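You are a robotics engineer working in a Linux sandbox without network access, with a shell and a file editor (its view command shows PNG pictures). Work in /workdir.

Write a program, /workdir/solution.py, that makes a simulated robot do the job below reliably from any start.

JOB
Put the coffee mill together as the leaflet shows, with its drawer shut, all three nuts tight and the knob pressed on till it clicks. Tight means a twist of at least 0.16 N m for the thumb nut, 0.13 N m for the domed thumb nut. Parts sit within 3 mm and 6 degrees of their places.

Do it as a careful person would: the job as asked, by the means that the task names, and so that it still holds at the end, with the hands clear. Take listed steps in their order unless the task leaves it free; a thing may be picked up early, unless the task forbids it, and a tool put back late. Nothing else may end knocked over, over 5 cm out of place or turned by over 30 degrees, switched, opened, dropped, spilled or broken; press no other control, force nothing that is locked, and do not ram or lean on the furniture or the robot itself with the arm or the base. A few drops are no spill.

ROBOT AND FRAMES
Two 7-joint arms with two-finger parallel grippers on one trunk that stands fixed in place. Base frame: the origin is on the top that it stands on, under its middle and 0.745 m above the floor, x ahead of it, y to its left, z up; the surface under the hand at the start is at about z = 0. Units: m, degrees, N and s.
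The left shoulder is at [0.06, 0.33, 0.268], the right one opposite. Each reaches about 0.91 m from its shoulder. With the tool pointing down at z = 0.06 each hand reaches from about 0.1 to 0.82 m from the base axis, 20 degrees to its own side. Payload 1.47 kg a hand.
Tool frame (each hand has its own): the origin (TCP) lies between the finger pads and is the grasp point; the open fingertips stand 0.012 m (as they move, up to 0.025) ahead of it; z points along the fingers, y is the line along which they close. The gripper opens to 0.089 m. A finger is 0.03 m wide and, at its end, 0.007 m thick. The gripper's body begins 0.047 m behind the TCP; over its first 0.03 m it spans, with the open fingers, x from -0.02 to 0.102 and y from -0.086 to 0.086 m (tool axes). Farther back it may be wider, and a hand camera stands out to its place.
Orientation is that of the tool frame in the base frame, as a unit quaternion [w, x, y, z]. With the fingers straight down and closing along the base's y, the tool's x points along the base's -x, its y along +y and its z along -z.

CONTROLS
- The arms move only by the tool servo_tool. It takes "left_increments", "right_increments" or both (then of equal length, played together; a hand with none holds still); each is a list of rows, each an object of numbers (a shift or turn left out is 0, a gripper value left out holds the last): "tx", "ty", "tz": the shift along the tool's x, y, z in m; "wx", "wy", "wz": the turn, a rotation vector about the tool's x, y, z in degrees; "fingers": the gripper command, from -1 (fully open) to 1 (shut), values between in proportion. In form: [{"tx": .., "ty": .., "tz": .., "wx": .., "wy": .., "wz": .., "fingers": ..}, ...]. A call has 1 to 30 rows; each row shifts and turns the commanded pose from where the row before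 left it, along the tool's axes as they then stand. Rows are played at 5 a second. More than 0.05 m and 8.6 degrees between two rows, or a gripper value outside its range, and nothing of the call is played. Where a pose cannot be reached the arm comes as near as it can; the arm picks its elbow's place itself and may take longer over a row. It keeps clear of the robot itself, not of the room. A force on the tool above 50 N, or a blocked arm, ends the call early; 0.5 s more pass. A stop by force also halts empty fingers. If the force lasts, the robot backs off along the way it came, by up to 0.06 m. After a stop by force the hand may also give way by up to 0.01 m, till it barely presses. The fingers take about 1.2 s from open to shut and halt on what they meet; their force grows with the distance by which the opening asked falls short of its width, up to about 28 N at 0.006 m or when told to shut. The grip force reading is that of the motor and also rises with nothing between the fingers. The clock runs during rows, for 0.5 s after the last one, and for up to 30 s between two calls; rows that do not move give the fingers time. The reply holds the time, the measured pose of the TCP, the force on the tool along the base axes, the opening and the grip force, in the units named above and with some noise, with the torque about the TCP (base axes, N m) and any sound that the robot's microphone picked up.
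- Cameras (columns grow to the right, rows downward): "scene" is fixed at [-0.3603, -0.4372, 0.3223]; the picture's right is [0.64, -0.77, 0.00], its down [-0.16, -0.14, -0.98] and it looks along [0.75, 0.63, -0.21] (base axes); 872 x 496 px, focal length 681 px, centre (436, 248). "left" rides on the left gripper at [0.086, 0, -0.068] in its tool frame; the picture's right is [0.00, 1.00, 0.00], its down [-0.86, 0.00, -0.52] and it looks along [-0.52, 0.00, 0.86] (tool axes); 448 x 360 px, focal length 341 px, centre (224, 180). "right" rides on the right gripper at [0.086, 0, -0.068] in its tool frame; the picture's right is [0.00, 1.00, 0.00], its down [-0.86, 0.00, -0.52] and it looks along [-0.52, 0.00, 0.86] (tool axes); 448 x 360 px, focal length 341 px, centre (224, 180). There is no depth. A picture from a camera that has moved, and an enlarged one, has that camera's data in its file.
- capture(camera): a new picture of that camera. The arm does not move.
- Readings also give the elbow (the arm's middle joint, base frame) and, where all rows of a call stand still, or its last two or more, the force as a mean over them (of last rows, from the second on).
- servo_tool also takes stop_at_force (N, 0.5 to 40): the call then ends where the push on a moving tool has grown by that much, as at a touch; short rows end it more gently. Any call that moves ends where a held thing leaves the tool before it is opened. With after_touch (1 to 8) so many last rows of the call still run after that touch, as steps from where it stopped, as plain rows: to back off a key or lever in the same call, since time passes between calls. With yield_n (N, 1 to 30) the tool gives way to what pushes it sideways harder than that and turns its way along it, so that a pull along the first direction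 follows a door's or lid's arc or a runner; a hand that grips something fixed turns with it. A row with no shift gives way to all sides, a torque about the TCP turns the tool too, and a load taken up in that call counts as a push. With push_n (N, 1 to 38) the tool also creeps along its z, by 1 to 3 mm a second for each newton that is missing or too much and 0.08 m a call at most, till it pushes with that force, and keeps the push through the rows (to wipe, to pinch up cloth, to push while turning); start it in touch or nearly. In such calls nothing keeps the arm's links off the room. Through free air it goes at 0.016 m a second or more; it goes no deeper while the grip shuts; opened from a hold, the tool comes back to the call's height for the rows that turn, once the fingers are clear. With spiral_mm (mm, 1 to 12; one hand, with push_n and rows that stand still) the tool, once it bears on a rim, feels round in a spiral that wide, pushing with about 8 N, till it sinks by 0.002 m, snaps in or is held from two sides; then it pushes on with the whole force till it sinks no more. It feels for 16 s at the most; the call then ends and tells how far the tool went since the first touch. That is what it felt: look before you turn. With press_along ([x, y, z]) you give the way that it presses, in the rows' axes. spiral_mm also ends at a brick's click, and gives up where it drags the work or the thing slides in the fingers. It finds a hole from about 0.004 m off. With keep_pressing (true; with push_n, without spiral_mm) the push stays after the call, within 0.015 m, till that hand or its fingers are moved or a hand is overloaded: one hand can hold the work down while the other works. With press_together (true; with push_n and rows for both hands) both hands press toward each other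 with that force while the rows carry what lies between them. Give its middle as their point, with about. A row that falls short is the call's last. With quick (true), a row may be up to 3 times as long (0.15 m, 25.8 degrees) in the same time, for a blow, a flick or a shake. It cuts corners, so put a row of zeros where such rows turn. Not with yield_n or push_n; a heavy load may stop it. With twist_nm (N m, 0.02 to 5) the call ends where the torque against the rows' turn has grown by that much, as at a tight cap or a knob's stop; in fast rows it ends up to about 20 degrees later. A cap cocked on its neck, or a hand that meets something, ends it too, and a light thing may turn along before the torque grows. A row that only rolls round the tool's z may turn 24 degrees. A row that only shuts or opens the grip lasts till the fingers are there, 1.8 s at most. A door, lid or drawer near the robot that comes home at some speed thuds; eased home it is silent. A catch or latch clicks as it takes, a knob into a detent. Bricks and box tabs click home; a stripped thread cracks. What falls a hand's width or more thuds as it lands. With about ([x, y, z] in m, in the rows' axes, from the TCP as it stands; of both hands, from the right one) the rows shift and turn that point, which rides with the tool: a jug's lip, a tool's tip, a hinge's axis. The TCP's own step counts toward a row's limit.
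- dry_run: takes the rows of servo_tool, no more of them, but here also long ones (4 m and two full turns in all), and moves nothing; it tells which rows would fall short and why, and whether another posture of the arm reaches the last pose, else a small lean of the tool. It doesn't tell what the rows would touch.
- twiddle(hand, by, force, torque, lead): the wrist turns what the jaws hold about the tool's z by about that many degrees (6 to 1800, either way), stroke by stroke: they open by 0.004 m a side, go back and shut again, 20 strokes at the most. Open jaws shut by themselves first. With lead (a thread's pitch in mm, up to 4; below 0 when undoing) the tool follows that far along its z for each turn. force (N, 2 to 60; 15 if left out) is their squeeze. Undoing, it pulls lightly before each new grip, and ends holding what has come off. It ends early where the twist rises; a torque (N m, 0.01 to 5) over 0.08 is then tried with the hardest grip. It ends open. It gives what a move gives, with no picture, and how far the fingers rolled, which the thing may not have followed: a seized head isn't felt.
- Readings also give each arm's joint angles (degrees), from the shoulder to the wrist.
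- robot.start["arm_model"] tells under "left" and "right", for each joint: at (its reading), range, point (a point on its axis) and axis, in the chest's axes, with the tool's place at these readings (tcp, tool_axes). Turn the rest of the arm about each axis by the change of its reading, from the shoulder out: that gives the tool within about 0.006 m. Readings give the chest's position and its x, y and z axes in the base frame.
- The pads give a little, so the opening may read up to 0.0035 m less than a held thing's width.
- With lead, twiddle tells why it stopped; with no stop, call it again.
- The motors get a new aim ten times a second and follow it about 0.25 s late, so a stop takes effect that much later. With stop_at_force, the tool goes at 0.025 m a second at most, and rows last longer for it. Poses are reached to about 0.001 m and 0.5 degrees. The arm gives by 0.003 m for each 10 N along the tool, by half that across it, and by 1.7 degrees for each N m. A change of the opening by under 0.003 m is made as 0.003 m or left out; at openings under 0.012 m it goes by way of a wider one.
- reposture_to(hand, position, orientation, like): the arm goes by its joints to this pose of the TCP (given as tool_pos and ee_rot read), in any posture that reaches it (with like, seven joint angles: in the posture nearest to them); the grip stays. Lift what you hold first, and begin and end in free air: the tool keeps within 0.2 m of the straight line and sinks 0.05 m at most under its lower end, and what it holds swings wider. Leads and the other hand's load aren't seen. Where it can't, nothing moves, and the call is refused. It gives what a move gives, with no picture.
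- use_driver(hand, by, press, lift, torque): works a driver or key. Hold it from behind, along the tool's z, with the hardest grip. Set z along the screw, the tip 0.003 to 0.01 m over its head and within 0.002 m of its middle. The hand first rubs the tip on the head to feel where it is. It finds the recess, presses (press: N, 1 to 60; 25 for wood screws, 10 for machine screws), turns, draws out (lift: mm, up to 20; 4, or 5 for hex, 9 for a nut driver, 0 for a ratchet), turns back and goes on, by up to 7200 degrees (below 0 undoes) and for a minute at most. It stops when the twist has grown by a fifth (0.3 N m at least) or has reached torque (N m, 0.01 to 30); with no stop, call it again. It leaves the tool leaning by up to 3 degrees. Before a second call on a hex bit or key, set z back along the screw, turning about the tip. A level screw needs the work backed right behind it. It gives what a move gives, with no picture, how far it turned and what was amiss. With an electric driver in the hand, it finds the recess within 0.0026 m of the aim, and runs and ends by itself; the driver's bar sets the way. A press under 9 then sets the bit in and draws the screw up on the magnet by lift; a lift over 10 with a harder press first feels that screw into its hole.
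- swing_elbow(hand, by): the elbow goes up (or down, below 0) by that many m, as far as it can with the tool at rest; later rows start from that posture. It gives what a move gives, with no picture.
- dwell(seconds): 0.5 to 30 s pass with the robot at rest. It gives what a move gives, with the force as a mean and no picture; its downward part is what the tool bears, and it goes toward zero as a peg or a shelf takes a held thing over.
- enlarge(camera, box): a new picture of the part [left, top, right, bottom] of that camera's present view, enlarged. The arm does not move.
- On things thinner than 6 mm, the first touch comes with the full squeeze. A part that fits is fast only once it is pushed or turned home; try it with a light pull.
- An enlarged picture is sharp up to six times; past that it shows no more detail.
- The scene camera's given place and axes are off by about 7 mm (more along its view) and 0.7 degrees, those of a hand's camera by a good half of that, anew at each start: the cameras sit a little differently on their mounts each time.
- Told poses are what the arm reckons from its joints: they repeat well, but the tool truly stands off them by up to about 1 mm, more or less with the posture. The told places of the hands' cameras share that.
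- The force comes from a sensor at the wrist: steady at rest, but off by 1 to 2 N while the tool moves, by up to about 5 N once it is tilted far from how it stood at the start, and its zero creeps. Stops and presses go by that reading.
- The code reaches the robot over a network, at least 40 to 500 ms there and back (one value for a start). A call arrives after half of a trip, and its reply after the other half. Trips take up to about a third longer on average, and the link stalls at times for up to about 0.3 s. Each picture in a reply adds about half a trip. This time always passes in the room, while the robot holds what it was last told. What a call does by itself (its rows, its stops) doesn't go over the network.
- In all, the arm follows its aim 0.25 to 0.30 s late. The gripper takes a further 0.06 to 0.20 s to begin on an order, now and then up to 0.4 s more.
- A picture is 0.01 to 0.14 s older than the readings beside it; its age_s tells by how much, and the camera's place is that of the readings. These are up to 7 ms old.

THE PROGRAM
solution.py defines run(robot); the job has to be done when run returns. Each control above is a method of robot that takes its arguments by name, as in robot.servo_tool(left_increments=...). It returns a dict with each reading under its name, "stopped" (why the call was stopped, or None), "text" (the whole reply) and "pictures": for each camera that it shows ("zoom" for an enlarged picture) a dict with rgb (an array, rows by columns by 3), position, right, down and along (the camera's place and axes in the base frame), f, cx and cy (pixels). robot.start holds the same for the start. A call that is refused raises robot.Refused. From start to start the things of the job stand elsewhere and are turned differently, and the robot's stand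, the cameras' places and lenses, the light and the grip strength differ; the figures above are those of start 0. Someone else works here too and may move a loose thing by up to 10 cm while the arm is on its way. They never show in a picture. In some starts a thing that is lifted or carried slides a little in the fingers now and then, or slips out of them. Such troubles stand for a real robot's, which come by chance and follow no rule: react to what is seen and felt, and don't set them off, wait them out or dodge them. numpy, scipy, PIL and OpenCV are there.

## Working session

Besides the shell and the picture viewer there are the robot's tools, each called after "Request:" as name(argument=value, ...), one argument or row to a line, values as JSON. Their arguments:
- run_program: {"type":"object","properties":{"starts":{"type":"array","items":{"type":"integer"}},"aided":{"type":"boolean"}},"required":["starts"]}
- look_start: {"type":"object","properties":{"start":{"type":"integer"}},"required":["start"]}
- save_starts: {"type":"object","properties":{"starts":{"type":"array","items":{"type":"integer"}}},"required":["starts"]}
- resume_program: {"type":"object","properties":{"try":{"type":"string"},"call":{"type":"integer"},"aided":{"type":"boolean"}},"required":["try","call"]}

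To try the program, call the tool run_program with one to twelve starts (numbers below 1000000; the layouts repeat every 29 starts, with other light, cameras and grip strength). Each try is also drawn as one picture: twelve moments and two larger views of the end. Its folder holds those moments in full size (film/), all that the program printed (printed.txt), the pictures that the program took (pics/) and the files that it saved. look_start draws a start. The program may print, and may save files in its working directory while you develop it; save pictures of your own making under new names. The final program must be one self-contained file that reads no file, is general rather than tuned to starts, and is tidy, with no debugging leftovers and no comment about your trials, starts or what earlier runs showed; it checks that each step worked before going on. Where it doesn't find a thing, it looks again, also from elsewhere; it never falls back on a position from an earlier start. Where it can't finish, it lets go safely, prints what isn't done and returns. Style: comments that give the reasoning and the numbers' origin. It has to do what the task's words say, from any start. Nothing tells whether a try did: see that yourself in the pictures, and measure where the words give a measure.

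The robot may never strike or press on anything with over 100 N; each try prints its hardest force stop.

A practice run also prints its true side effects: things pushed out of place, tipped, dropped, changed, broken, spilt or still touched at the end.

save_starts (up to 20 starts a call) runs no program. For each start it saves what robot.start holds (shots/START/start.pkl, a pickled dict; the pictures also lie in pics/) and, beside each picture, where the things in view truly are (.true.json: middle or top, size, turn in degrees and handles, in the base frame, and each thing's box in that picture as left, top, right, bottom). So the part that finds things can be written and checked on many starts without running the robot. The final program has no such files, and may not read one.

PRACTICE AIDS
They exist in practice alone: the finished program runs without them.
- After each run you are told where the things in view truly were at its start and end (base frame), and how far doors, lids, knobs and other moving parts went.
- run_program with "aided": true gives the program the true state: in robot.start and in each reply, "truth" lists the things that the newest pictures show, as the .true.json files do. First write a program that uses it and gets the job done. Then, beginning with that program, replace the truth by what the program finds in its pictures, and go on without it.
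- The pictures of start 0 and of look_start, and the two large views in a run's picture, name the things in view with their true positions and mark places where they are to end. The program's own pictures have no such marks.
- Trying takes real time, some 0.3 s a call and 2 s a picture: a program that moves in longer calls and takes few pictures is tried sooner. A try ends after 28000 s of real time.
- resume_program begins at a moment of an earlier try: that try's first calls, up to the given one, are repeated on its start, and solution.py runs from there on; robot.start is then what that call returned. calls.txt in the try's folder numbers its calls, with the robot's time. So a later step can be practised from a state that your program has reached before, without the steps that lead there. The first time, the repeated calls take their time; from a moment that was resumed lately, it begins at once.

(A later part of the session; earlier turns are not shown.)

```bash
cd /workdir; cat src/e_find.py src/f_grip.py
```

```text
# ---------------------------------------------------------------------------------------------
# Finding things: colour suggests spots, a scan of the edges suggests poses there, and the pose
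# that the pictures bear out best after fitting is taken.
# ---------------------------------------------------------------------------------------------
TABLE = ((60, 660), (-540, 660))  # the x and y that are searched: what the two hands reach
GRID = 4.0
CELLS = np.stack(np.meshgrid(*(np.arange(a, b, GRID) for a, b in TABLE), 0, indexing="ij"), -1)[:, :, 0]


def best_views(pictures, point, blockers, count=4):
    """The pictures that show the point unhidden and most centrally."""
    around = point + 12.0 * np.array([X, -X, Y, -Y, Z])
    ranked = [(-p.shows(around, blockers).sum() + norm((p.project(point) - p.size / 2) / p.size), p) for p in pictures]
    return [p for rank, p in sorted(ranked, key=lambda r: r[0])[:count] if rank < -1]


def stuff_maps(pictures, height, blockers):
    """What the pictures say each cell of the table is made of, if it lies at that height."""
    points = (CELLS + height * Z).reshape(-1, 3)
    total, count = np.zeros((len(points), len(STUFFS)), np.float32), np.full(len(points), 0.5, np.float32)
    for picture in pictures:
        seen = picture.shows(points, blockers)
        total[seen] += picture.stuff_at(points[seen])
        count[seen] += 1
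    return (total / count[:, None]).reshape(*CELLS.shape[:2], -1)


def anchor(shape):
    """The middle of a shape's coloured faces, which is what the maps show of it."""
    return shape.skin[shape.stuff != "wood"].mean(0)


def spots(shape, levels, count):
    """Where the maps hold the shape's colours, in its size, with other colours round about."""
    half = int(shape.radius / GRID) + 8
    coloured, merit = shape.stuff != "wood", 0
    for spin in np.arange(0, shape.period or 1, 15):
        flat = apply(turn(Z, spin), shape.skin - anchor(shape))[:, :2]
        i, j = np.clip(np.rint(flat / GRID).astype(int) + half, 0, 2 * half).T
        stencils = {}
        for stuff in set(shape.stuff[coloured]):
            inside = np.zeros((2 * half + 1,) * 2, np.float32)
            inside[i[shape.stuff == stuff], j[shape.stuff == stuff]] = 1
            around = cv2.dilate(inside, np.ones((9, 9))) - cv2.dilate(inside, np.ones((3, 3)))
            stencils[STUFFS.index(stuff)] = np.sqrt(inside.sum()) * (inside / inside.sum() - around / around.sum())
        for maps in levels:
            merit = np.maximum(merit, sum(cv2.filter2D(maps[..., k], -1, s) for k, s in stencils.items()))
    # Parts lie on wood, so a spot amid cloth or beyond the table's edge counts for less.
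    nearby = cv2.blur(levels[0], (2 * half + 5,) * 2)
    merit = merit * (nearby[..., 0] + 0.02) / (nearby.sum(-1) + 0.02)
    peaks = np.argwhere((merit == ndimage.maximum_filter(merit, 9)) & (merit > 0.1 * merit.max()))
    peaks = peaks[np.argsort(-merit[tuple(peaks.T)])[:count]]
    return peaks * GRID + [TABLE[0][0], TABLE[1][0]]


def attitudes(shape, least, most):
    """The ways a shape may be turned, with its axis between so many degrees off the vertical."""
    step = np.clip(560 / shape.radius, 6, 24)  # about 10 mm at its far end
    spins = np.arange(0, shape.period, step) if shape.period else [0]
    tilt_step = 20 if shape.period else step
    for tilt in np.linspace(least, most, int(np.ceil((most - least) / tilt_step)) + 1):
        count = max(1, round(360 * np.sin(np.radians(tilt)) / tilt_step))
        for bearing, spin in itertools.product(np.arange(count) * 360 / count, spins):
            yield turn(Z, bearing) @ turn(Y, tilt) @ turn(Z, spin - bearing)


def lowest(shape, pose):
    return float((shape.points @ pose[2, :3]).min() + pose[2, 3])


def tilt_of(pose):
    return angle(pose[:3, 2], Z)


def guesses(shape, spot, pictures, tilts, blockers, reach=15.0, heights=(0, 19), count=4):
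    """The likeliest poses of a shape that rests near the spot, on the table or on a board."""
    within = np.clip(shape.radius / 16, 1.8, 5)
    shifts = lattice(1.4 * within, (-reach, reach), (-reach, reach), heights)
    found = []
    for pose in attitudes(shape, *tilts):
        x, y, _ = apply(pose, anchor(shape))
        pose = shift(spot[0] - x, spot[1] - y, -lowest(shape, pose)) @ pose
        merit = scan(shape, pose, shifts, pictures, within, blockers)
        found.append((merit.max(), shift(shifts[merit.argmax()]) @ pose))
    found.sort(key=lambda f: -f[0])
    return [pose for _, pose in found[:count]]


def belief(shape, pose, pictures, blockers):
    """How well edges and colours bear a pose out: true ones get over 0.5, false ones well under."""
    if lowest(shape, pose) < -4:
        return 0.0
    colour = min(1.0, colour_match(shape, pose, pictures, blockers) / 0.4)
    return agreement(shape, pose, pictures, blockers) * colour


def settle(shape, poses, pictures, blockers, slack=None):
    """Fits the shape from each of the poses, and gives the best belief with its pose."""
    reaches = (5, 3.5, 2.5, 2, 1.5, 1.2, 0.8, 0.6)[0 if shape.radius > 40 else 2:]
    fitted = [fit(shape, pose, pictures, reaches, slack, blockers) for pose in poses]
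    return max(((belief(shape, pose, pictures, blockers), pose) for pose in fitted), key=lambda f: f[0])


FLAT = (10, 10, 1, 0.2, 0.2, 10)  # slack for what stands flat on the table


def find_flat(shape, pictures, blockers, spins, count):
    """For big things that colour doesn't give away: poses from a scan of the whole table, the best first."""
    shifts = lattice(11, *((a - 360, b - 360) for a, b in TABLE), (0, 0))
    poses = [shift(360, 360) @ turn(Z, spin) for spin in spins]
    merit = np.array([scan(shape, pose, shifts, pictures, 7, most=50) for pose in poses])
    found = []
    for _ in range(count):
        turned, moved = np.unravel_index(merit.argmax(), merit.shape)
        alike = np.abs(wrap(np.subtract(spins, spins[turned]), 180)) < 40
        merit[np.ix_(alike, norm(shifts - shifts[moved], axis=1) < 100)] = -1
        pose = fit(shape, shift(shifts[moved]) @ poses[turned], pictures, (9, 6, 4), FLAT, blockers)
        # Long edges fit anywhere along their length, so it is slid both ways till the others fit too.
        for axis in (0, 1, 0):
            slides = np.outer(np.arange(-180, 181, 3), pose[:3, axis])
            pose = shift(slides[scan(shape, pose, slides, pictures, 3, blockers, 200).argmax()]) @ pose
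        pose = fit(shape, pose, pictures, (5, 3, 2, 1.5), FLAT, blockers)
        found.append((agreement(shape, pose, pictures, blockers, 1.0), pose))
    return sorted(found, key=lambda f: -f[0])


def overlap(shape, pose, solids):
    """How deep the shape would reach into other things."""
    points = apply(pose, shape.skin)
    return -min((other.distance(apply(inv(at), points)).min() for other, at in solids), default=0.0)


def ribs_up(ring, pictures):
    """Whether the ribs inside the burr ring, which belong in its lower half, are in the upper one."""
    t = np.radians(np.arange(0, 360, 1.5))
    ripples = []
    for z in (8, 20):
        points, steps = apply(ring, np.c_[18.6 * np.cos(t), 18.6 * np.sin(t), np.full(len(t), z)]), [0.0]
        for picture in pictures:
            seen = picture.shows(points, [(RING, ring)])
            grey = sample(log_colour(picture.rgb)[..., 0], picture.project(points)[None])[0]
            steps += list(np.abs(grey - (np.roll(grey, 4) + np.roll(grey, -4)) / 2)[seen])
        ripples.append(np.median(steps))
    return ripples[1] > 1.5 * ripples[0]


def levelled(shape, pose, pictures, blockers):
    """The pose with the part's axis plumb or level, as it is on a flat top, if the pictures allow for that."""
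    axis, tilt = pose[:3, 2], tilt_of(pose)
    if not shape.period and shape.radius < 30 and abs(tilt - 90) < 25:
        # Seen from the side, the outline of a short round part hardly shows which end is nearer.
        to = unit(axis * [1, 1, 0])
    elif min(tilt, 180 - tilt) < max(1.2, 80 / shape.radius):
        to = Z * np.sign(axis[2])
    else:
        return pose
    level = spun(pose, apply(pose, shape.middle), swing(axis, to))
    level = fit(shape, level, pictures, (1.2, 0.8, 0.6, 0.5), (5, 5, 5, 0.01, 0.01, 10), blockers)
    loss = agreement(shape, pose, pictures, blockers) - agreement(shape, level, pictures, blockers)
    return level if loss < 0.06 else pose


def recognise(shape, spot, pictures, tilts, blockers, heights=(0, 19)):
    """The belief in the shape's best pose near that spot, and that pose."""
    if not pictures:
        return 0.0, None
    reach = 15 if shape.radius < 50 else 22
    sure, pose = settle(shape, guesses(shape, spot, pictures, tilts, blockers, reach, heights), pictures, blockers)
    pose = levelled(shape, pose, pictures, blockers) if sure > 0.4 else pose
    if shape in (RING, BRIDGE, WHEEL):
        # Their outlines are the same either way up, and only for the ring does it matter.
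        over = shift(shape.middle) @ turn(X, 180) @ shift(-shape.middle)
        pose = pose @ over if tilt_of(pose) > 90 else pose
        pose = pose @ over if shape is RING and ribs_up(pose, pictures) else pose
    return (sure if overlap(shape, pose, blockers) < 4 else 0.0), pose


def footprint(shape, pose, margin):
    """The cells of the table that a thing covers."""
    cells = np.rint((apply(pose, shape.skin)[:, :2] - CELLS[0, 0, :2]) / GRID).astype(int)
    cells = cells[((cells >= 0) & (cells < CELLS.shape[:2])).all(1)]
    free = np.ones(CELLS.shape[:2], np.uint8)
    free[tuple(cells.T)] = 0
    return cv2.distanceTransform(free, cv2.DIST_L2, 3) <= margin / GRID


class Thing:
    def __init__(self, name, shape, pose=None, sites=()):
        self.name, self.shape, self.pose, self.sites = name, shape, pose, sites
        self.due = None      # its place in the mill's frame, once it is on the mill
        self.done = False    # whether its step is finished and checked
        self.missed_at = None
        self.failures = []   # the tool poses (with their hands) at which taking or fitting it failed

    @property
    def middle(self):
        return apply(self.pose, self.shape.middle)

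    def lose(self):
        self.missed_at, self.pose, self.due = self.middle, None, None


class Scene:
    """What is known to stand where."""

    SURE = 0.55  # in close pictures, true poses get 0.6 to 0.9, and a wrong shape hardly 0.5

    def __init__(self, parts, shoulders):
        self.case, self.leaflet = Thing("case", CASE), Thing("leaflet", LEAFLET)
        self.parts, self.boards = parts, []
        self.fixtures = [Thing("robot", FOOT, np.eye(4))] + [Thing("robot", ARM_BASE, shift(*s[:2])) for s in shoulders]
        self.bare = np.zeros(CELLS.shape[:2], bool)

    def blockers(self, *but):
        things = (self.case, self.leaflet, *self.fixtures, *self.parts)
        return [(t.shape, t.pose) for t in things if t.pose is not None and t not in but]

    def solids(self, *but):
        wall = [] if self.leaflet.pose is None else [(WALL, shift(self.leaflet.pose[0, 3] + LEAFLET_DEPTH))]
        return self.blockers(*but) + [(t.shape, t.pose) for t in self.boards] + wall

    @property
    def mill(self):
        return [self.case] + [part for part in self.parts if part.due is not None]

    def is_bare(self, point):
        cell = np.rint((point - CELLS[0, 0])[:2] / GRID).astype(int)
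        return bool((0 <= cell).all() and (cell < self.bare.shape).all() and self.bare[tuple(cell)])

    def rested(self, shape, pose):
        """Pictures give heights to about 1 mm, so a part is taken to touch the board or table that it is that near."""
        points = apply(pose, shape.points)
        above = min([points[:, 2].min()] + [board.shape.exact(apply(inv(board.pose), points)).min() for board in self.boards])
        return shift(z=-above) @ pose if abs(above) < 2.5 else pose

    def move_mill(self, pose):
        for part in self.mill[1:]:
            part.pose = pose @ inv(self.case.pose) @ part.pose
        self.case.pose = pose

    def find_case(self, pictures):
        best = (0.35, None)
        for spot in spots(CASE, [stuff_maps(pictures, CASE_TOP, ())], 4):
            views = best_views(pictures, np.r_[spot, CASE_TOP], (), 5)
            if views and best[0] < self.SURE:
                poses = guesses(CASE, spot, views, (0, 0), (), 28, (CASE.low[2],) * 2, 8)
                best = max(best, settle(CASE, poses, views, (), FLAT), key=lambda f: f[0])
        if best[1] is not None:
            self.move_mill(best[1])
        return best[1] is not None

    def find_surroundings(self, pictures):
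        sure, pose = find_flat(LEAFLET, pictures, self.blockers(self.leaflet), range(-24, 25, 3), 4)[0]
        if sure < 0.3:
            raise Setback("the leaflet wasn't found")
        self.leaflet.pose = pose
        blockers, self.boards, tops = self.blockers(), [], [HOLDER, BATTENS]
        for sure, pose in find_flat(BOARD, pictures, blockers, range(-90, 90, 6), 10):
            if tops and sure > 0.35 and all(norm(pose[:2, 3] - board.pose[:2, 3]) > 235 for board in self.boards):
                # What stands on a board tells which of the two it is, and which way round.
                kinds = [(top, pose @ turn(Z, spin)) for top in tops for spin in (0, 180)]
                top, pose = max(kinds, key=lambda kind: agreement(*kind, pictures, blockers, 1.5))
                tops.remove(top)
                self.boards += [Thing("board", BOARD, pose), Thing("stand", top, pose)]
        # Cloth, the room beyond the table and whatever wasn't seen don't look like wood.  Thin streaks are glare.
        other = cv2.blur(stuff_maps(pictures, 5, blockers)[..., STUFFS.index("wood")], (3, 3)) < 0.4
        self.bare = ~ndimage.binary_opening(other, np.ones((6, 6))) & (CELLS[..., 0] < self.leaflet.pose[0, 3] + 60)

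    def find_parts(self, pictures, look_closer):
        """Looks for the parts whose places aren't known.

        What stands upright and plain to see is taken first, which leaves few spots for the rest.
        """
        levels = [stuff_maps(pictures, height, self.blockers()) for height in (8, 20, 32)]

        def account_for(shape, pose):
            for maps in levels:
                maps[footprint(shape, pose, 8)] = 0

        for blocker in self.blockers():
            account_for(*blocker)
        for tilts, count in (((0, 0), 3), ((0, 40), 5), ((50, 180), 3)):
            for part in sorted((p for p in self.parts if p.pose is None), key=lambda p: -p.shape.radius):
                shape = part.shape
                # A round part has few ways to lie, so all of them are tried early.
                ways = (0, 180) if not shape.period and (shape.radius < 30 or tilts[1]) else tilts
                for spot in spots(shape, levels, count):
                    blockers, point = self.blockers(), np.r_[spot, 15]
                    if not tilts[1]:
                        sure, pose = recognise(shape, spot, best_views(pictures, point, blockers), ways, blockers)
                        if sure < 0.5:
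                            continue
                        point = apply(pose, shape.middle)
                    sure, pose = recognise(shape, spot, look_closer(point, shape.radius + 14), ways, blockers)
                    trace("candidate", part.name, spot, ways, round(sure, 2))
                    if sure > self.SURE - 0.07 * (shape.radius > 50):  # a large outline fits less by chance
                        part.pose = self.rested(shape, pose)
                        account_for(shape, pose)
                        self.bare |= footprint(shape, pose, 10)
                        break

    def free_spots(self, part, keep_off):
        """Level places on bare wood with room for the part and a hand, the nearest first."""
        def covered(solids, margin):
            return np.any([footprint(*solid, margin) for solid in solids] or [~self.bare & self.bare], axis=0)

        on_board = covered([(t.shape, t.pose) for t in self.boards], 6)
        level = ndimage.binary_erosion(on_board, iterations=3) | ~on_board
        big = [solid for solid in self.blockers(part) if solid[0].radius > 90] + keep_off
        small = [solid for solid in self.solids(part) if solid[0] is not BOARD]
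        room = GRID * ndimage.distance_transform_edt(np.pad(self.bare & level & ~covered(small, 8) & ~covered(big, 50), 1))
        lack = np.maximum(part.shape.radius + 40 - room[1:-1, 1:-1], 0)
        cost = np.where(lack < 35, lack / 10, np.inf) + norm(CELLS - part.middle, axis=-1) / 200
        cost += norm(CELLS - self.case.pose[:3, 3], axis=-1) / 200
        found = []
        while len(found) < 6 and cost.min() < np.inf:
            cell = np.unravel_index(cost.argmin(), cost.shape)
            found.append(CELLS[cell] + on_board[cell] * BOARD_TOP * Z)
            cost[norm(CELLS - CELLS[cell], axis=-1) < 90] = np.inf
        return found
# ---------------------------------------------------------------------------------------------
# Choosing a grip that suits both where a part lies and where it is to go.
# ---------------------------------------------------------------------------------------------
class Site:
    """Where pads can bear on a part: along a line `band` long, on two sides `width` apart.

    The pose lies midway, with y across the pads and z along the line, down through the part.
    """

    def __init__(self, at, width, band, cost=0.0, on_ends=False):
        """Pads on the ends of a round part cover its hole, so they only serve to move it about the table."""
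        self.pose, self.width, self.band, self.cost, self.on_ends = at @ DOWN, width, band, cost, on_ends
        self.leans = (-30, 0, 30) if on_ends else range(-165, 181, 15)

    def grips(self, lean):
        """Tool poses in the part's frame, with their costs.  Deep and central grips hold best."""
        line = np.linspace(-0.5, 0.5, 21) * self.band
        across, along = line * np.sin(np.radians(lean)), line * np.cos(np.radians(lean))
        for x, depth in itertools.product((0, -6, 6, -10, 10), (2, 3.5, 5, 6.5, 8.5, 11, 15, 20)):
            covered = self.band * np.mean((np.abs(x - across) < 14) & (depth - along > PAD_END))
            if covered > min(4.0, 0.55 * self.band):
                cost = 2 * max(0.0, 1 - covered / min(self.band, 16)) + 0.5 * (x / 10) ** 2 + (3 / depth) ** 2
                yield self.cost + cost, self.pose @ turn(Y, lean) @ shift(-x, 0, depth - tip_ahead(self.width))


class Seat:
    """Where a part is to go: poses on a base that are all as good, and the way in as shifts from them.

    The base is looked at from the first place on that way.
    """

    def __init__(self, base, places, way, rest=0.0, beside=(), beyond=4.0):
        """`rest` is how far above its place the part comes to rest, if it must then be screwed or pressed.

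        The hand feels for it up to `beyond` lower.  `beside` are other things that the places depend on.
        """
        self.base, self.places, self.rest, self.beside, self.beyond = base, places, rest, beside, beyond
        self.way = [shift(step) for step in np.array(way, float)]

    def pose(self, index, step=np.eye(4)):
        return self.base.pose @ step @ shift(z=self.rest) @ self.places[index]

    def sweep(self, index, points, step):
        """Where points (in the part's frame) pass on the way in."""
        way = [self.pose(index, at) for at in (*self.way, np.eye(4))]
        return np.vstack([apply(p, points) for a, b in zip(way, way[1:]) for p in between(a, b, step)])


def any_way_round(pose):
    return [pose @ turn(Z, spin) for spin in range(0, 360, 15)]


Plan = collections.namedtuple("Plan", "cost hand start grip width spread index")
COSTLIEST = 16.0  # a plan that is easy in every way costs under 1, and each awkward thing adds some 2 to 4
STAND_OFF = 45.0  # the hand comes in along its fingers from that far back
SEATED = 3.0      # a part that stops within that of its place has got there; on a rim it stops 5 mm short or more


def feeling_round(shape):
    """The shifts and turns with which a part that bears on a rim is tried.

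    With play and chamfers, each try covers about 1 mm round it.  A long part is also turned by as much at its ends.
    """
    for radius, bearings in ((1.2, (90, 270, 0, 180)), (2.2, (45, 225, 135, 315, 90, 270, 0, 180))):
        for bearing in bearings:
            yield radius * turn(Z, bearing)[:3, 0], 0.0
        for sign in (1, -1) if shape.period else ():
            yield np.zeros(3), sign * np.degrees(radius / shape.radius)


def tightness(least):
    """The cost of passing that near to something.  Things are located to about 0.5 mm."""
    return np.inf if least < 1.0 else (max(0.0, 4.5 - least) / 2.5) ** 2


def room_to_grip(tool, width, own, solids):
    """The cost, and how much wider than the part the fingers should be as they come or go."""
    cost = tightness(gap(apply(tool, hull(round(width + 2))), solids, 5))
    if cost == np.inf:
        return np.inf, 0
    choices = []
    for spread, penalty in ((14, 0.0), (8, 0.4)):
        points = hull(round(min(width + spread, FULL_OPEN)))
        sweep = np.vstack([apply(tool @ shift(z=-back), points) for back in (0, 6, 14, 26, STAND_OFF)])
        choices.append((max(cost, tightness(gap(sweep, solids + [own], 5))) + penalty, spread))
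        if choices[-1][0] <= cost + 0.4:
            break
    return min(choices)


class Choice:
    """The poses of a part in which one grip could be taken, or let go, the cheapest first.

    Room is costly to work out.  So it is left out at first, then bounded, and then worked out for one pose at a time.
    """

    def __init__(self, strains, bounds, judge):
        self.strains, self.bounds, self.judge = strains, bounds, judge
        self.ranking = [(min(strains.values(), default=np.inf), None, None)]  # cost, index and spread

    def refine(self):
        _, index, _ = self.ranking.pop(0)
        if index is None:
            indices = list(self.strains)
            costs = [self.strains[i] + tightness(least) for i, least in zip(indices, self.bounds(indices))]
            self.ranking = sorted(zip(costs, indices, itertools.repeat(None))) + [(np.inf, np.inf, None)]
        elif index in self.strains:
            room, spread = self.judge(index)
            bisect.insort(self.ranking, (self.strains.get(index, np.inf) + room, index, spread))


class Planner:
    """Finds the best way to take a part and bring it to a seat without letting go."""

    def __init__(self, scene, hands, part, pose):
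        self.scene, self.part, self.solids = scene, part, scene.solids(part)
        # With its y level, a round part that lies offers a grip in which both fingers are equally high.
        self.starts = [pose] if part.shape.period else any_way_round(pose @ turn(Z, heading(pose[2, :2])))
        self.offers = []  # each with a hand, a grip that stands for several like ones, and those with their choices
        for hand in hands:
            if hand.part is part and pose is part.pose:
                held = Choice({0: 0.0}, lambda _: [np.inf], lambda _: (0.0, 0))
                self.offers = [(hand, inv(hand.hold), False, [(0.0, inv(hand.hold), hand.gripped, held)])]
                return
            for site in part.sites:
                for lean in site.leans:
                    rough = site.pose @ turn(Y, lean) @ shift(z=-15)
                    if strains := self.strains(hand, rough, dict(enumerate(self.starts))):
                        grips = [(cost, grip, site.width, self.choice(hand, grip, site.width, self.starts, strains))
                                 for cost, grip in site.grips(lean)]
                        self.offers.append((hand, rough, site.on_ends, grips))

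    def strains(self, hand, grip, poses):
        """How awkward the grip is at each of the poses that it can reach.  What has failed before is shunned."""
        def cost(tool):
            near = [apart(tool, pose) for failed, pose in self.part.failures if failed is hand]
            return hand.strain(tool) + 2.0 * sum(far < 40 and turned < 25 for far, turned in near)

        return {i: strain for i, pose in poses.items() if (strain := cost(pose @ grip)) < np.inf}

    def choice(self, hand, grip, width, poses, strains, seat=None):
        shape, points = self.part.shape, hull(round(width + 2))

        def bounds(indices):
            if not indices or not seat and shape.distance(apply(grip, points)).min() < 0.2:
                return []
            return gap_bounds([poses[i] @ grip for i in indices], sketch(round(width + 2)), self.solids)

        def judge(index):
            tool = poses[index] @ grip
            room, spread = room_to_grip(tool, width, (shape, poses[index]), self.solids)
            if seat and room < np.inf:
                room = max(room, tightness(gap(seat.sweep(index, apply(grip, points), 12), self.solids, 5)))
            back = tool @ shift(z=-STAND_OFF)
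            above = seat.pose(index, seat.way[0]) @ grip if seat else raised(back, CRUISING)
            if room < np.inf and not all(hand.fits(pose, self.solids) for pose in (tool, back, above)):
                del strains[index]  # the like grips share this table, and would fail as well
            return room, spread

        return Choice(strains, bounds, judge)

    def plan(self, seat, most=COSTLIEST, indices=None):
        """The best plan, if one costs under `most`, for any of the seat's places or for those listed."""
        scene, part, queue = self.scene, self.part, []
        loose, places = scene.blockers(part, *scene.mill), [seat.pose(i) for i in range(len(seat.places))]
        free = {i: places[i] for i in (range(len(places)) if indices is None else indices)
                if seat.base not in scene.mill or gap(seat.sweep(i, part.shape.skin[:700], 8) + 4 * Z, loose) > 2}
        for hand, rough, on_ends, grips in self.offers:
            grips = [grip for grip in grips if grip[0] + grip[3].ranking[0][0] < most]
            strains = self.strains(hand, rough, free) if grips and not (on_ends and seat.base in scene.mill) else {}
            for cost, grip, width, picking in grips * bool(strains):
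                placing = self.choice(hand, grip, width, places, strains, seat)
                queue.append((0.0, len(queue), cost, hand, grip, width, picking, placing))
        while queue and queue[0][0] < most:
            _, *offer = heapq.heappop(queue)
            _, cost, hand, grip, width, picking, placing = offer
            (taking, start, spread), (leaving, index, judged) = picking.ranking[0], placing.ranking[0]
            total = cost + taking + leaving
            if total < most and (not queue or total <= queue[0][0]):
                if spread is not None and judged is not None:
                    return Plan(total, hand, self.starts[start], grip, width, spread, index)
                (picking if spread is None else placing).refine()
            heapq.heappush(queue, (total, *offer))
        return None


def kit():
    """The parts in the leaflet's order, each with the places where it can be gripped."""
    def across(at, width, band, cost=0.0):
        return [Site(at @ turn(Z, spin), width, band, cost) for spin in (0, 180)]

    def round_by(radius, low, high, cost=0.0):
        return [Site(shift(z=(low + high) / 2), 2 * radius, high - low, cost)]

    def by_ends(length):
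        return [Site(shift(z=length / 2) @ turn(Y, -90) @ turn(Z, spin), length, 4, 0.5, on_ends=True) for spin in (90, -90)]

    return [
        Thing("drawer", DRAWER, sites=[site for x in (20, 30, 45) for site in across(shift(x, 0, 24), 56, 18)]),
        Thing("spindle", SPINDLE, sites=round_by(4.9, 66, 88) + round_by(4.9, 46, 68, 0.3)),
        Thing("burr ring", RING, sites=round_by(23, 17, 27)),
        # The hopper is wider than the fingers open.  Flat pads on its curved wall stay 5.2 mm apart.
        Thing("hopper", HOPPER, sites=across(shift(0, 43.4, 38), 5.2, 8) + round_by(27, 0, 13, 1.0)),
        Thing("bridge bar", BRIDGE, sites=across(shift(z=3.9) @ turn(Z, 90), 22, 7.8)),
        *(Thing("thumb nut", NUT, sites=round_by(11.6, 4, 14) + by_ends(14)) for _ in range(2)),
        *(Thing("half lid", LID, sites=[Site(at, 13.8, 9) for at in any_way_round(shift(27, 0, 20.5))]) for _ in range(2)),
        Thing("notched wheel", WHEEL, sites=round_by(16.6, 0, 11.8) + by_ends(11.8)),
        Thing("crank", CRANK, sites=across(shift(29, 0, 7.4), 11.6, 7)),
        Thing("domed nut", DOME, sites=round_by(10.6, 0, 12) + by_ends(20.8)),
        Thing("knob", KNOB, sites=round_by(13.4, 15, 28) + by_ends(36))]
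```

```bash
cd /workdir; cat src/g_work.py
```

```text
# ---------------------------------------------------------------------------------------------
# The two hands in the scene: getting about, looking, picking up and putting down.
# ---------------------------------------------------------------------------------------------
class Bench:
    def __init__(self, robot):
        readings = dict(robot.start)
        self.hands = [Hand(robot, name, readings) for name in ("right", "left")]
        self.scene = Scene(kit(), [hand.shoulder for hand in self.hands])

    def other(self, hand):
        return self.hands[hand is self.hands[0]]

    def hand_for(self, point):
        """The hand on whose side of the case the point lies."""
        return self.hands[int(point[1] > self.scene.case.pose[1, 3])]

    def round_about(self, hand, *but):
        return self.scene.solids(hand.part, *but) + self.other(hand).solids()

    # ---- getting about ----

    def routes(self, hand, goal):
        """Ways to the goal, the lower ones first: straight up, by the joints through some postures, and straight down.

        Long straight moves would wind the spare joint up little by little, till the arm sticks.
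        """
        start = hand.pose
        lowest_top = min(start[2, 3], goal[2, 3])
        if norm(start[:2, 3] - goal[:2, 3]) > 130:
            # On a long way a load is kept low, in case it falls, but above the cloths.
            lowest_top = max(lowest_top, 120) if hand.part else CRUISING
        for unwind, top in itertools.product((False, True), lowest_top + np.array([0, 30, 65, 110, 160, 220, 290])):
            up, over = raised(start, top), raised(goal, top)
            first, last = hand.joints.solve(up, hand.read("joint angles")), hand.plain_posture(over)
            if first is not None and last is not None:
                # With the upper arm upright, the first and third joints can undo each other.
                upright = [[first[0] + k * first[2], 0, (1 - k) * first[2], 100, 0, 80, first[6]] for k in (0, 1)]
                yield up, np.array([first, *upright * unwind, last]), over

    def travel(self, hand, goal):
        """Takes the hand, with what it holds, to the goal by the first way that is free."""
        points, solids, ends = hand.points(), self.round_about(hand), (hand.pose, goal)
        room = [gap(apply(end, points), solids) for end in ends]

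        def free(pose):
            # Close to the ends the way can't be wider than it is there.
            away = [norm(pose[:2, 3] - end[:2, 3]) + 2 * apart(pose, end)[1] for end in ends]
            need = min(20, *(min(r - 1, r / 2, 5) + 0.3 * a for r, a in zip(room, away))) - 0.5
            return gap(apply(pose, points), solids, need + 1) > need

        far, turned = apart(*ends)
        if far < 130 and turned < 20 and all(map(free, between(*ends, 15))) and hand.reaches(goal):
            return hand.move(goal, 25.0)
        refusals = 0
        for up, postures, over in self.routes(hand, goal):
            across = np.vstack([np.linspace(a, b, int(norm(b - a) / 4) + 2) for a, b in zip(postures, postures[1:])])
            way = between(hand.pose, up, 18) + list(map(hand.joints.forward, across)) + between(over, goal, 18)
            if refusals < 4 and all(map(free, way)) and all(hand.keeps_off(angles, solids) for angles in across[1:-1]):
                if apart(hand.pose, up)[0] > 3:
                    hand.move(up, 25.0 if hand.part else 40.0)
                if not all(map(hand.reposture, postures[1:])):
                    refusals += 1
                    trace("refused", postures)
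                elif apart(hand.pose, goal)[0] < 3:
                    return None
                elif hand.reaches(goal):
                    return self.descend(hand, goal)
                else:
                    break
        raise Setback(f"the {hand.name} hand has no free way")

    def descend(self, hand, goal):
        """The last of the way down is felt, since something may have been moved there."""
        low = np.clip(130 - apply(goal, hand.points())[:, 2].min(), 0, (hand.pose - goal)[2, 3])
        low *= low > 10
        if (hand.pose - goal)[2, 3] > low + 3:
            hand.move(shift(z=low) @ goal, 25.0 if hand.part else 40.0)
        if low and hand.feel(goal, 8.0, 5.0):
            hand.move(raised(hand.pose, CRUISING), 25.0)
            raise Obstructed(goal[:3, 3])

    def park(self, hand):
        if apart(hand.pose, hand.parking)[0] > 20:
            self.travel(hand, hand.parking)

    # ---- looking ----

    def view(self, hand, target, distance, bearing, pitch, unlike=(), blockers=()):
        """Brings the camera about so far from the target, from another side than the pictures `unlike`."""
        self.park(self.other(hand))
        options = []
        for farther, round_by, steeper in itertools.product((0, 50, -40), range(-180, 180, 20), (0, -14, 14)):
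            tool = camera_pose(target, distance + farther, bearing + round_by, pitch + steeper)
            eye = (tool @ CAMERA)[:3, 3]
            cost = 0.6 * hand.strain(tool) + (round_by / 70) ** 2 + (steeper / 20) ** 2 + (farther / 70) ** 2
            cost += sum((max(0, 38 - angle(eye - target, p.eye - target)) / 9) ** 2 for p in unlike)
            options.append((cost, tool, eye))
        options = [option for option in sorted(options, key=lambda o: o[0])[:60] if option[0] < np.inf]
        around = target + 12.0 * np.array([X, -X, Y, -Y, Z])

        def hidden(eye):
            return sum(shape.hides(apply(inv(at), around), apply(inv(at), eye)).sum() for shape, at in blockers)

        tries = 0
        for _, tool, _ in sorted(options, key=lambda o: o[0] + hidden(o[2])):
            if tries < 8 and gap(apply(tool, hand.points()), self.scene.solids(hand.part), 30) > 25:
                try:
                    return self.travel(hand, tool)
                except Setback:
                    tries += 1
        raise Setback(f"the {hand.name} hand finds no place to look from")

    def look_closer(self, point, radius, hand=None, blockers=None):
        """Enlarged pictures of the point from two sides, one from each for every radius given."""
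        hand, pictures, radii = hand or self.hand_for(point), [], np.atleast_1d(radius)
        blockers = self.scene.blockers() if blockers is None else blockers
        for _ in range(2):
            bearing = twist_of(hand.pose)
            self.view(hand, point, max(250, 2.6 * radii[0]), bearing, 59, pictures[:1], blockers)
            pictures += [hand.look(point, r) for r in radii]
        return pictures

    def look_sideways(self, hand, shots):
        """Pictures (target, radius) from where the hand is and from either side, without turning it.

        Seen like this, what is left of the camera's error is the same for a part and for its seat.
        """
        home, pictures = hand.pose, [[hand.look(*shot)] for shot in shots]
        points, solids, angles = hand.points(), self.round_about(hand), hand.read("joint angles")
        for aside in (1, -1):
            for offset in ((0, 50, -10), (0, 45, -45), (-30, 30, -40), (30, 20, -50)):
                goal = home @ shift(*np.multiply(offset, (1, aside, 1)))
                way = np.vstack([apply(pose, points) for pose in between(hand.pose, goal, 15)[1:]])
                if hand.keeps_off(hand.joints.solve(goal, angles), solids) and gap(way, solids) > 6:
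                    hand.move(goal)
                    for series, shot in zip(pictures, shots):
                        series.append(hand.look(*shot))
                    break
        self.travel(hand, home)
        return pictures

    def survey(self, distance=340, pitch=75, rows=(230, 450)):
        """Whole pictures of all the table within reach, each hand taking its side."""
        pictures = {}
        for hand, columns in zip(self.hands, ((-370, -230, -90, 50), (520, 380, 240, 100))):
            pictures[hand] = []
            for i, y in enumerate(columns):
                for x in rows[::1 if i % 2 else -1]:
                    target = np.array([x, y, 0.0])
                    bearing = heading(target - hand.shoulder) + 45 * hand.side
                    self.view(hand, target, distance, hand.side * max(0, hand.side * bearing), pitch)
                    pictures[hand].append(hand.look())
        return pictures

    def get_bearings(self):
        """Surveys the table and finds out how the hands' cameras sit."""
        pictures, tips = self.survey(), {}
        for hand in self.hands[::-1]:
            hand.wood = wood_colour(pictures[hand])
            self.view(hand, np.array([230.0, 90.0, 0.0]), 380, 30 * hand.side, 59)
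            shots = [hand.look(apply(hand.pose, (0, y, 0)), 27) for y in (-48, 48)]
            hand.open_to(30)
            hand.wait(0.2)
            shots.append(hand.look(apply(hand.pose, (0, 0, 10)), 30))
            hand.open_to(FULL_OPEN)
            tips[hand] = [(pose, picture) for picture in shots for _, pose in picture.blockers]
            for picture in shots:
                picture.blockers = []
            hand.mount = rough_mount(tips[hand])
            for picture in pictures[hand]:
                picture.wood = hand.wood
                picture.set_mount(hand.mount)
        everything = sum(pictures.values(), [])
        if not self.scene.find_case(everything):
            raise Setback("the case wasn't found")
        for hand in self.hands:
            top, of_case = apply(self.scene.case.pose, (0, 0, CASE_TOP)), []
            for distance, bearing, pitch in ((230, 0, 59), (370, 0, 70), (330, 70, 50), (270, 140, 70)):
                self.view(hand, top, distance, hand.side * bearing, pitch)
                of_case.append(hand.look(top, 120))
            self.scene.case.pose, hand.mount = calibrate(hand.mount, self.scene.case.pose, of_case, tips[hand])
            trace("mount", hand.name, hand.mount[:3, 3], rotvec(hand.mount), self.scene.case.pose[:3, 3], agreement(CASE, self.scene.case.pose, of_case))
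            for picture in pictures[hand]:
                picture.set_mount(hand.mount)
        self.scene.find_surroundings(everything)
        self.scene.find_parts(everything, self.look_closer)

    def look_on_mill(self, part, point):
        """Looks for a part that has come to lie on the mill: at that point, and where its colours show."""
        shape, blockers, top = part.shape, self.scene.blockers(), apply(self.scene.case.pose, 110 * Z)
        pictures = self.look_closer(top, 105, blockers=[])
        self.measure_case(pictures)
        levels = [stuff_maps(pictures, height, blockers) for height in (CASE_TOP + 8, 115, 138)]
        for maps in levels:
            maps[~footprint(CASE, self.scene.case.pose, 10)] = 0
        for spot in (point[:2], *spots(shape, levels, 3)):
            sure, pose = recognise(shape, spot, pictures, (0, 40 if shape.period else 180), blockers, (60, 160))
            trace("on mill", part.name, spot, round(sure, 2), show=(pictures, [(shape, pose)]))
            if sure > 0.5:
                part.pose = pose
                return True
        return False

    def look_round(self, point):
        """Whole pictures of the table round that point, from three sides."""
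        hand, pictures = self.hand_for(point), []
        for _ in range(3):
            self.view(hand, point * [1, 1, 0], 400, twist_of(hand.pose), 72, pictures)
            pictures.append(hand.look())
        return pictures

    def take_stock(self, point):
        """Checks the places of the case and the loose parts near that point, and finds those that have been moved."""
        scene, pictures = self.scene, self.look_round(point)
        if norm(scene.case.pose[:2, 3] - point[:2]) < 260:
            top = apply(scene.case.pose, CASE_TOP * Z)
            if not self.measure_case(self.look_closer(top, 110, blockers=[])):
                self.look_for(scene.case, top)
        for part in scene.parts:
            if part.pose is None or part.due is not None or any(hand.part is part for hand in self.hands):
                continue
            blockers = scene.blockers(part)
            views = best_views(pictures, part.middle, blockers)
            if views and settle(part.shape, [part.pose], views, blockers, (2, 2, 2, 3, 3, 3))[0] < 0.35:
                part.lose()
        scene.find_parts(pictures, self.look_closer)

    def look_for(self, thing, point):
        """Finds a part, or the case, that isn't where it was: first round that point, then all over the table."""
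        scene = self.scene
        over_mill = thing is not scene.case and norm(point[:2] - scene.case.pose[:2, 3]) < 130 and point[2] > 60
        for survey in (None, (340, 75, (230, 450)), (400, 62, (190, 490))):
            pictures = sum(self.survey(*survey).values(), []) if survey else self.look_round(point)
            if thing is scene.case and scene.find_case(pictures):
                return
            if over_mill and not survey and self.look_on_mill(thing, point):
                return
            scene.find_parts(pictures, self.look_closer)
            if thing is not scene.case and thing.pose is not None:
                return
        raise Lost(f"the {thing.name} is nowhere to be seen")

    def measure(self, part, pictures, slack=None):
        """Fits a resting part anew, and gives the belief with the pose."""
        shape, blockers = part.shape, self.scene.blockers(part)
        pose = fit(shape, part.pose, pictures, (4, 3, 2, 1.5, 1.2, 0.8, 0.6), slack, blockers)
        pose = levelled(shape, pose, pictures, blockers)
        sure = agreement(shape, pose, pictures, blockers)
        if not shape.period:
            # Any turn of a round part on its axis is an accident of the fit.
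            pose[:3, :3] = (turn(swing(part.pose[:3, 2], pose[:3, 2])) @ part.pose)[:3, :3]
        return sure, pose

    def measure_case(self, pictures, *but):
        """Fits the case anew, and with it all that is on it.  Tells whether it is still about where it was."""
        scene = self.scene
        blockers = scene.blockers(scene.case, *but)
        pose = fit(CASE, scene.case.pose, pictures, (6, 4, 3, 2, 1.2, 0.8, 0.6), (5, 5, 2, 0.1, 0.1, 3), blockers)
        sure = agreement(CASE, pose, pictures, blockers)
        trace("case", round(sure, 2), (pose - scene.case.pose)[:3, 3], rotvec(pose @ inv(scene.case.pose))[2], show=(pictures, [(CASE, pose)]))
        if sure > 0.45:
            scene.move_mill(pose)
        return sure > 0.45

    def look_at_mill(self, hand, focus, radius):
        """Measures the case from where the hand is, and gives enlarged pictures of the focus."""
        top = apply(self.scene.case.pose, CASE_TOP * Z)
        wide, close = self.look_sideways(hand, [(top, 110), (focus, radius)])
        if not self.measure_case(wide, hand.part) and not self.measure_case(self.look_closer(top, 110, hand, []), hand.part):
            self.look_for(self.scene.case, top)
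            raise Setback("the case has moved")
        return close

    # ---- picking up ----

    def pick(self, part, plan):
        hand, shape, part.pose = plan.hand, part.shape, plan.start
        trace("plan", part.name, plan.hand.name, round(plan.cost, 1), "tilt", round(angle((part.pose @ plan.grip)[:3, 2], -Z)), "grip", plan.grip[:3, 3], plan.spread)
        part.failures.append((hand, part.pose @ plan.grip))
        self.park(self.other(hand))
        self.travel(hand, part.pose @ plan.grip @ shift(z=-STAND_OFF))
        hand.open_to(plan.width + plan.spread)
        pictures, = self.look_sideways(hand, [(part.middle, shape.radius + 8)])
        sure, pose = self.measure(part, pictures)
        trace("before pick", round(sure, 2), apply(pose, shape.middle) - part.middle, round(tilt_of(pose), 1), show=(pictures, [(shape, pose)]))
        tool = pose @ plan.grip
        far, turned = apart(tool, part.pose @ plan.grip)
        part.pose = pose
        if sure < 0.45 or far > 6 or turned > 10:
            part.failures.pop()
            part.pose = self.scene.rested(shape, pose)
            if sure < 0.45:
                part.lose()
            raise Setback(f"the {part.name} isn't where it was")
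        hand.move(tool @ shift(z=-STAND_OFF), step=15.0)
        blocked = hand.feel(tool, 6.0, 5.0)
        if not blocked or apart(hand.pose, tool)[0] < 2:
            hand.align(hand.pose @ shift(z=-0.7) if blocked else tool)
            hand.open_to(0)
            hand.wait(0.2)
        trace("gripped", blocked, hand.opening, plan.width, hand.read("wrist_force"))
        # The pads give by up to 3.5 mm.
        if not max(plan.width - 4.5, 0.4) < hand.opening < plan.width + 2.5:
            hand.open_to(plan.width + plan.spread)
            hand.move(hand.pose @ shift(z=-STAND_OFF), step=15.0)
            raise Setback(f"the grip on the {part.name} failed")
        # The shutting fingers draw the part to their middle.
        hand.hold = shift(y=-(inv(hand.pose) @ tool)[1, 3]) @ inv(hand.pose) @ pose
        hand.part, hand.gripped = part, hand.opening
        hand.last_seen = self.see_in_hand(hand, hand.hold, slack=(2, 1, 2, 3, 6, 3))
        part.failures.pop()
        hand.move(shift(z=20) @ hand.pose, step=8.0)

    def see_in_hand(self, hand, near, search=False, slack=(2, 0.2, 2, 0.5, 6, 1)):
        """The belief in the held part's pose as the hand's camera shows it, and that pose in the tool frame.

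        Between flat pads a part can only slide in their plane, and swing round the line across them.
        """
        shape = hand.part.shape
        picture = hand.look(apply(hand.pose @ near, shape.middle), shape.radius + 10)
        tool = picture.tool
        picture.blockers = fingers(tool, hand.opening) + self.scene.blockers(hand.part)
        starts = [tool @ near]
        if search:
            shifts = lattice(1.5, (-12, 12), (0, 0), (-6, 15)) @ tool[:3, :3].T
            swung = [spun(starts[0], apply(tool, 18 * Z), by * tool[:3, 1]) for by in range(-18, 19, 6)]
            merits = [scan(shape, pose, shifts, [picture], 1.2) for pose in swung]
            starts += [shift(shifts[merits[i].argmax()]) @ swung[i] for i in np.argsort(-np.max(merits, 1))[:4]]
        poses = [fit(shape, pose, [picture], (2.5, 1.5, 1, 0.6, 0.4, 0.3), slack, (), tool[:3, :3]) for pose in starts]
        # A big swing needs good evidence.
        sure, pose = max(((agreement(shape, pose, [picture]), pose) for pose in poses),
                         key=lambda found: found[0] - apart(found[1], starts[0])[1] / 150)
        trace("in hand", round(sure, 2), apply(inv(tool) @ pose, shape.middle) - apply(near, shape.middle), rotvec(inv(tool) @ pose @ inv(near)), show=([picture], [(shape, pose)]))
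        return sure, inv(tool) @ pose

    def slide_seen(self, hand):
        """The belief and the pose that the camera gives for the held part, if that has slid in the fingers."""
        sure_before, before = hand.last_seen
        sure, seen = self.see_in_hand(hand, before)
        if sure < 0.85 * sure_before:
            sure, seen = self.see_in_hand(hand, before, search=True)
        centre = shift(hand.part.shape.middle)
        far, turned = apart(seen @ centre, before @ centre)
        # One picture places a part to about 0.7 mm and 1.5 degrees.
        return (sure, seen) if (far > 1.8 or turned > 4) and sure > 0.65 * sure_before else None

    def has_slid(self, hand):
        """Tells whether the held part has slid in the fingers, and allows for it."""
        slid = self.slide_seen(hand)
        if slid:
            hand.hold, hand.last_seen = slid[1] @ inv(hand.last_seen[1]) @ hand.hold, slid
            hand.part.pose = hand.pose @ hand.hold
        return bool(slid)

    # ---- putting down ----

    def hover(self, hand, seat, index):
        """Brings the held part to the start of the seat's way, and measures both."""
        def go():
            self.travel(hand, seat.pose(index, seat.way[0]) @ inv(hand.hold))

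        go()
        if self.has_slid(hand):
            go()
        if seat.base not in self.scene.mill:
            return
        close = self.look_at_mill(hand, seat.pose(index)[:3, 3], hand.part.shape.radius + 12)
        for thing in (seat.base, *seat.beside):
            slack, blockers = (1, 1, 1, 0.01, 0.01, 2 if thing.shape in (CRANK, BRIDGE) else 0.01), self.scene.blockers(thing, hand.part)
            pose = fit(thing.shape, thing.pose, close, (2.5, 1.5, 1, 0.6, 0.4), slack, blockers)
            trace("base", thing.name, round(agreement(thing.shape, pose, close, blockers), 2), (pose - thing.pose)[:3, 3], rotvec(pose @ inv(thing.pose))[2], show=(close, [(thing.shape, pose)]))
            if thing is self.scene.case:
                self.scene.move_mill(pose)
            thing.pose = pose
        self.has_slid(hand)

    def lower(self, hand, seat, index):
        """Lowers the held part on to its seat by feel."""
        shape = hand.part.shape

        def tool(step=np.eye(4)):
            return seat.pose(index, step) @ inv(hand.hold)

        def short():
            return (hand.pose - tool())[2, 3]

        def rise():
            hand.move(raised(hand.pose, tool(seat.way[0])[2, 3]), 8.0)

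        for doubt in (True, False):
            hand.align(tool(seat.way[0]))
            met = hand.feel(tool(seat.way[-1]), 4.0, 5.0)
            if doubt and self.slide_seen(hand):
                # Down here the mill hides much of the part, and there is no room to set it right.
                rise()
                self.has_slid(hand)
                continue
            if not met:
                hand.align(tool(seat.way[-1]))
                met = hand.feel(shift(z=-seat.beyond) @ tool(), 4.0, 3.0)
            trace("fed", met, (hand.pose - tool())[:3, 3])
            break
        if seat.base not in self.scene.mill:
            return
        for count, (aside, round_by) in enumerate(feeling_round(shape)):
            if short() < SEATED:
                return
            hand.move(shift(z=2.5) @ hand.pose)
            if count % 6 == 0 and self.slide_seen(hand):
                break
            there = shift(aside) @ spun(tool(), apply(seat.pose(index), shape.middle), round_by * Z)
            hand.align(shift(z=short()) @ there)
            hand.feel(shift(z=-4) @ there, 4.0, 2.0)
            trace("felt round", aside, round_by, (hand.pose - tool())[:3, 3], hand.read("wrist_force"))
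        if short() > SEATED:
            hand.part.failures.append((hand, tool()))
            rise()
            raise Setback(f"the {hand.part.name} doesn't go on")

    def let_go(self, hand):
        part, tool = hand.part, hand.pose
        _, spread = room_to_grip(tool, hand.gripped, (part.shape, part.pose), self.scene.solids(part))
        hand.part = None
        hand.open_to(hand.gripped + (spread or 7))
        hand.move(tool @ shift(z=-STAND_OFF), step=12.0)

    def planner(self, part, pose=None):
        return Planner(self.scene, self.hands, part, part.pose if pose is None else pose)

    def rests(self, part, keep_off):
        """Ways to set the part down, each as its cost, a seat on the table, and the poses that the part settles in.

        Leaning fingers reach the table before a small part does.  Then the part is let go a few mm above
        it and up to 15 degrees askew, which is far from the 39 or more at which a squat one would tip over.
        """
        def at(spot, pose, drop=0.0):
            return shift(spot + (drop - lowest(shape, pose)) * Z - apply(pose, shape.middle) * [1, 1, 0]) @ pose

        def handy(place):
            # To stand the part up, a hand has to come leaning halfway over from its top.
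            leaning = shift(place[:3, 3]) @ turn(Z, heading(place[:, 2])) @ turn(Y, min(45, tilt_of(place)))
            return min(hand.strain(leaning @ turn(Z, spin) @ DOWN) for hand in self.hands for spin in (0, 180)) < 1.6

        shape, table, spots_free = part.shape, Thing("table", None, np.eye(4)), self.scene.free_spots(part, keep_off)
        upright = [] if shape is SPINDLE else [np.eye(4)]
        sideways = [turn(axis, 90) for axis in ((Y, -Y, X, -X) if shape.period else (Y,))]
        manners = [(0.0, [0])] + [(drop, [0, -15, 15]) for drop in (5.0, 10.0) if shape in (NUT, DOME, WHEEL, RING)]
        for attitudes in (upright, sideways):
            ways = itertools.product(spots_free, any_way_round(np.eye(4)), attitudes)
            ways = [(spot, spin, pose) for spot, spin, pose in ways if handy(at(spot, spin @ pose))]
            for drop, skews in manners:
                places = [at(spot, spin @ turn(Y, skew) @ pose, drop) for spot, spin, pose in ways for skew in skews]
                seat = Seat(table, places, [(0, 0, 35), (0, 0, 6)], beyond=0.0 if drop else 4.0)
                yield drop / 3, seat, [at(spot, spin @ pose) for spot, spin, pose in ways for _ in skews]

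    def resting_plan(self, planner, keep_off, most=COSTLIEST, goal=None):
        """The best seat on the table with its plan.  If the part is to go on to a goal, that has to be possible too.

        Failing that, it will do if the part then lies much nearer to upright.
        """
        part, best, second_best = planner.part, (None, None), (None, None)
        for extra, seat, settled in self.rests(part, keep_off):
            tried = []
            while len(tried) < 6:
                fresh = [i for i, pose in enumerate(settled) if all(apart(pose, old) > (30, 0) or apart(pose, old)[1] > 40 for old in tried)]
                plan = planner.plan(seat, most - extra, fresh)
                if not plan:
                    break
                tried.append(settled[plan.index])
                onward = self.planner(part, tried[-1]).plan(goal, most) if goal else plan
                if onward:
                    best, most = (seat, plan), max(plan.cost + extra, onward.cost) - 0.7
                elif not second_best[0] and tilt_of(tried[-1]) < tilt_of(part.pose) - 40:
                    second_best = seat, plan
                if most < 4:
                    return best
        return best if best[0] or most < COSTLIEST else second_best

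    def look_again(self, part):
        """A part that is set down may roll or tip, so it is looked for anew where it was let go."""
        scene, shape, middle = self.scene, part.shape, part.middle
        part.lose()
        pictures, blockers = self.look_closer(middle, shape.radius + 22), scene.blockers()
        sure, pose = recognise(shape, middle[:2], pictures, (0, 20 if shape.period else 180), blockers)
        trace("set down", part.name, round(sure, 2), apply(pose, shape.middle) - middle, round(tilt_of(pose)), show=(pictures, [(shape, pose)]))
        if sure > scene.SURE:
            part.pose = scene.rested(shape, pose)
```

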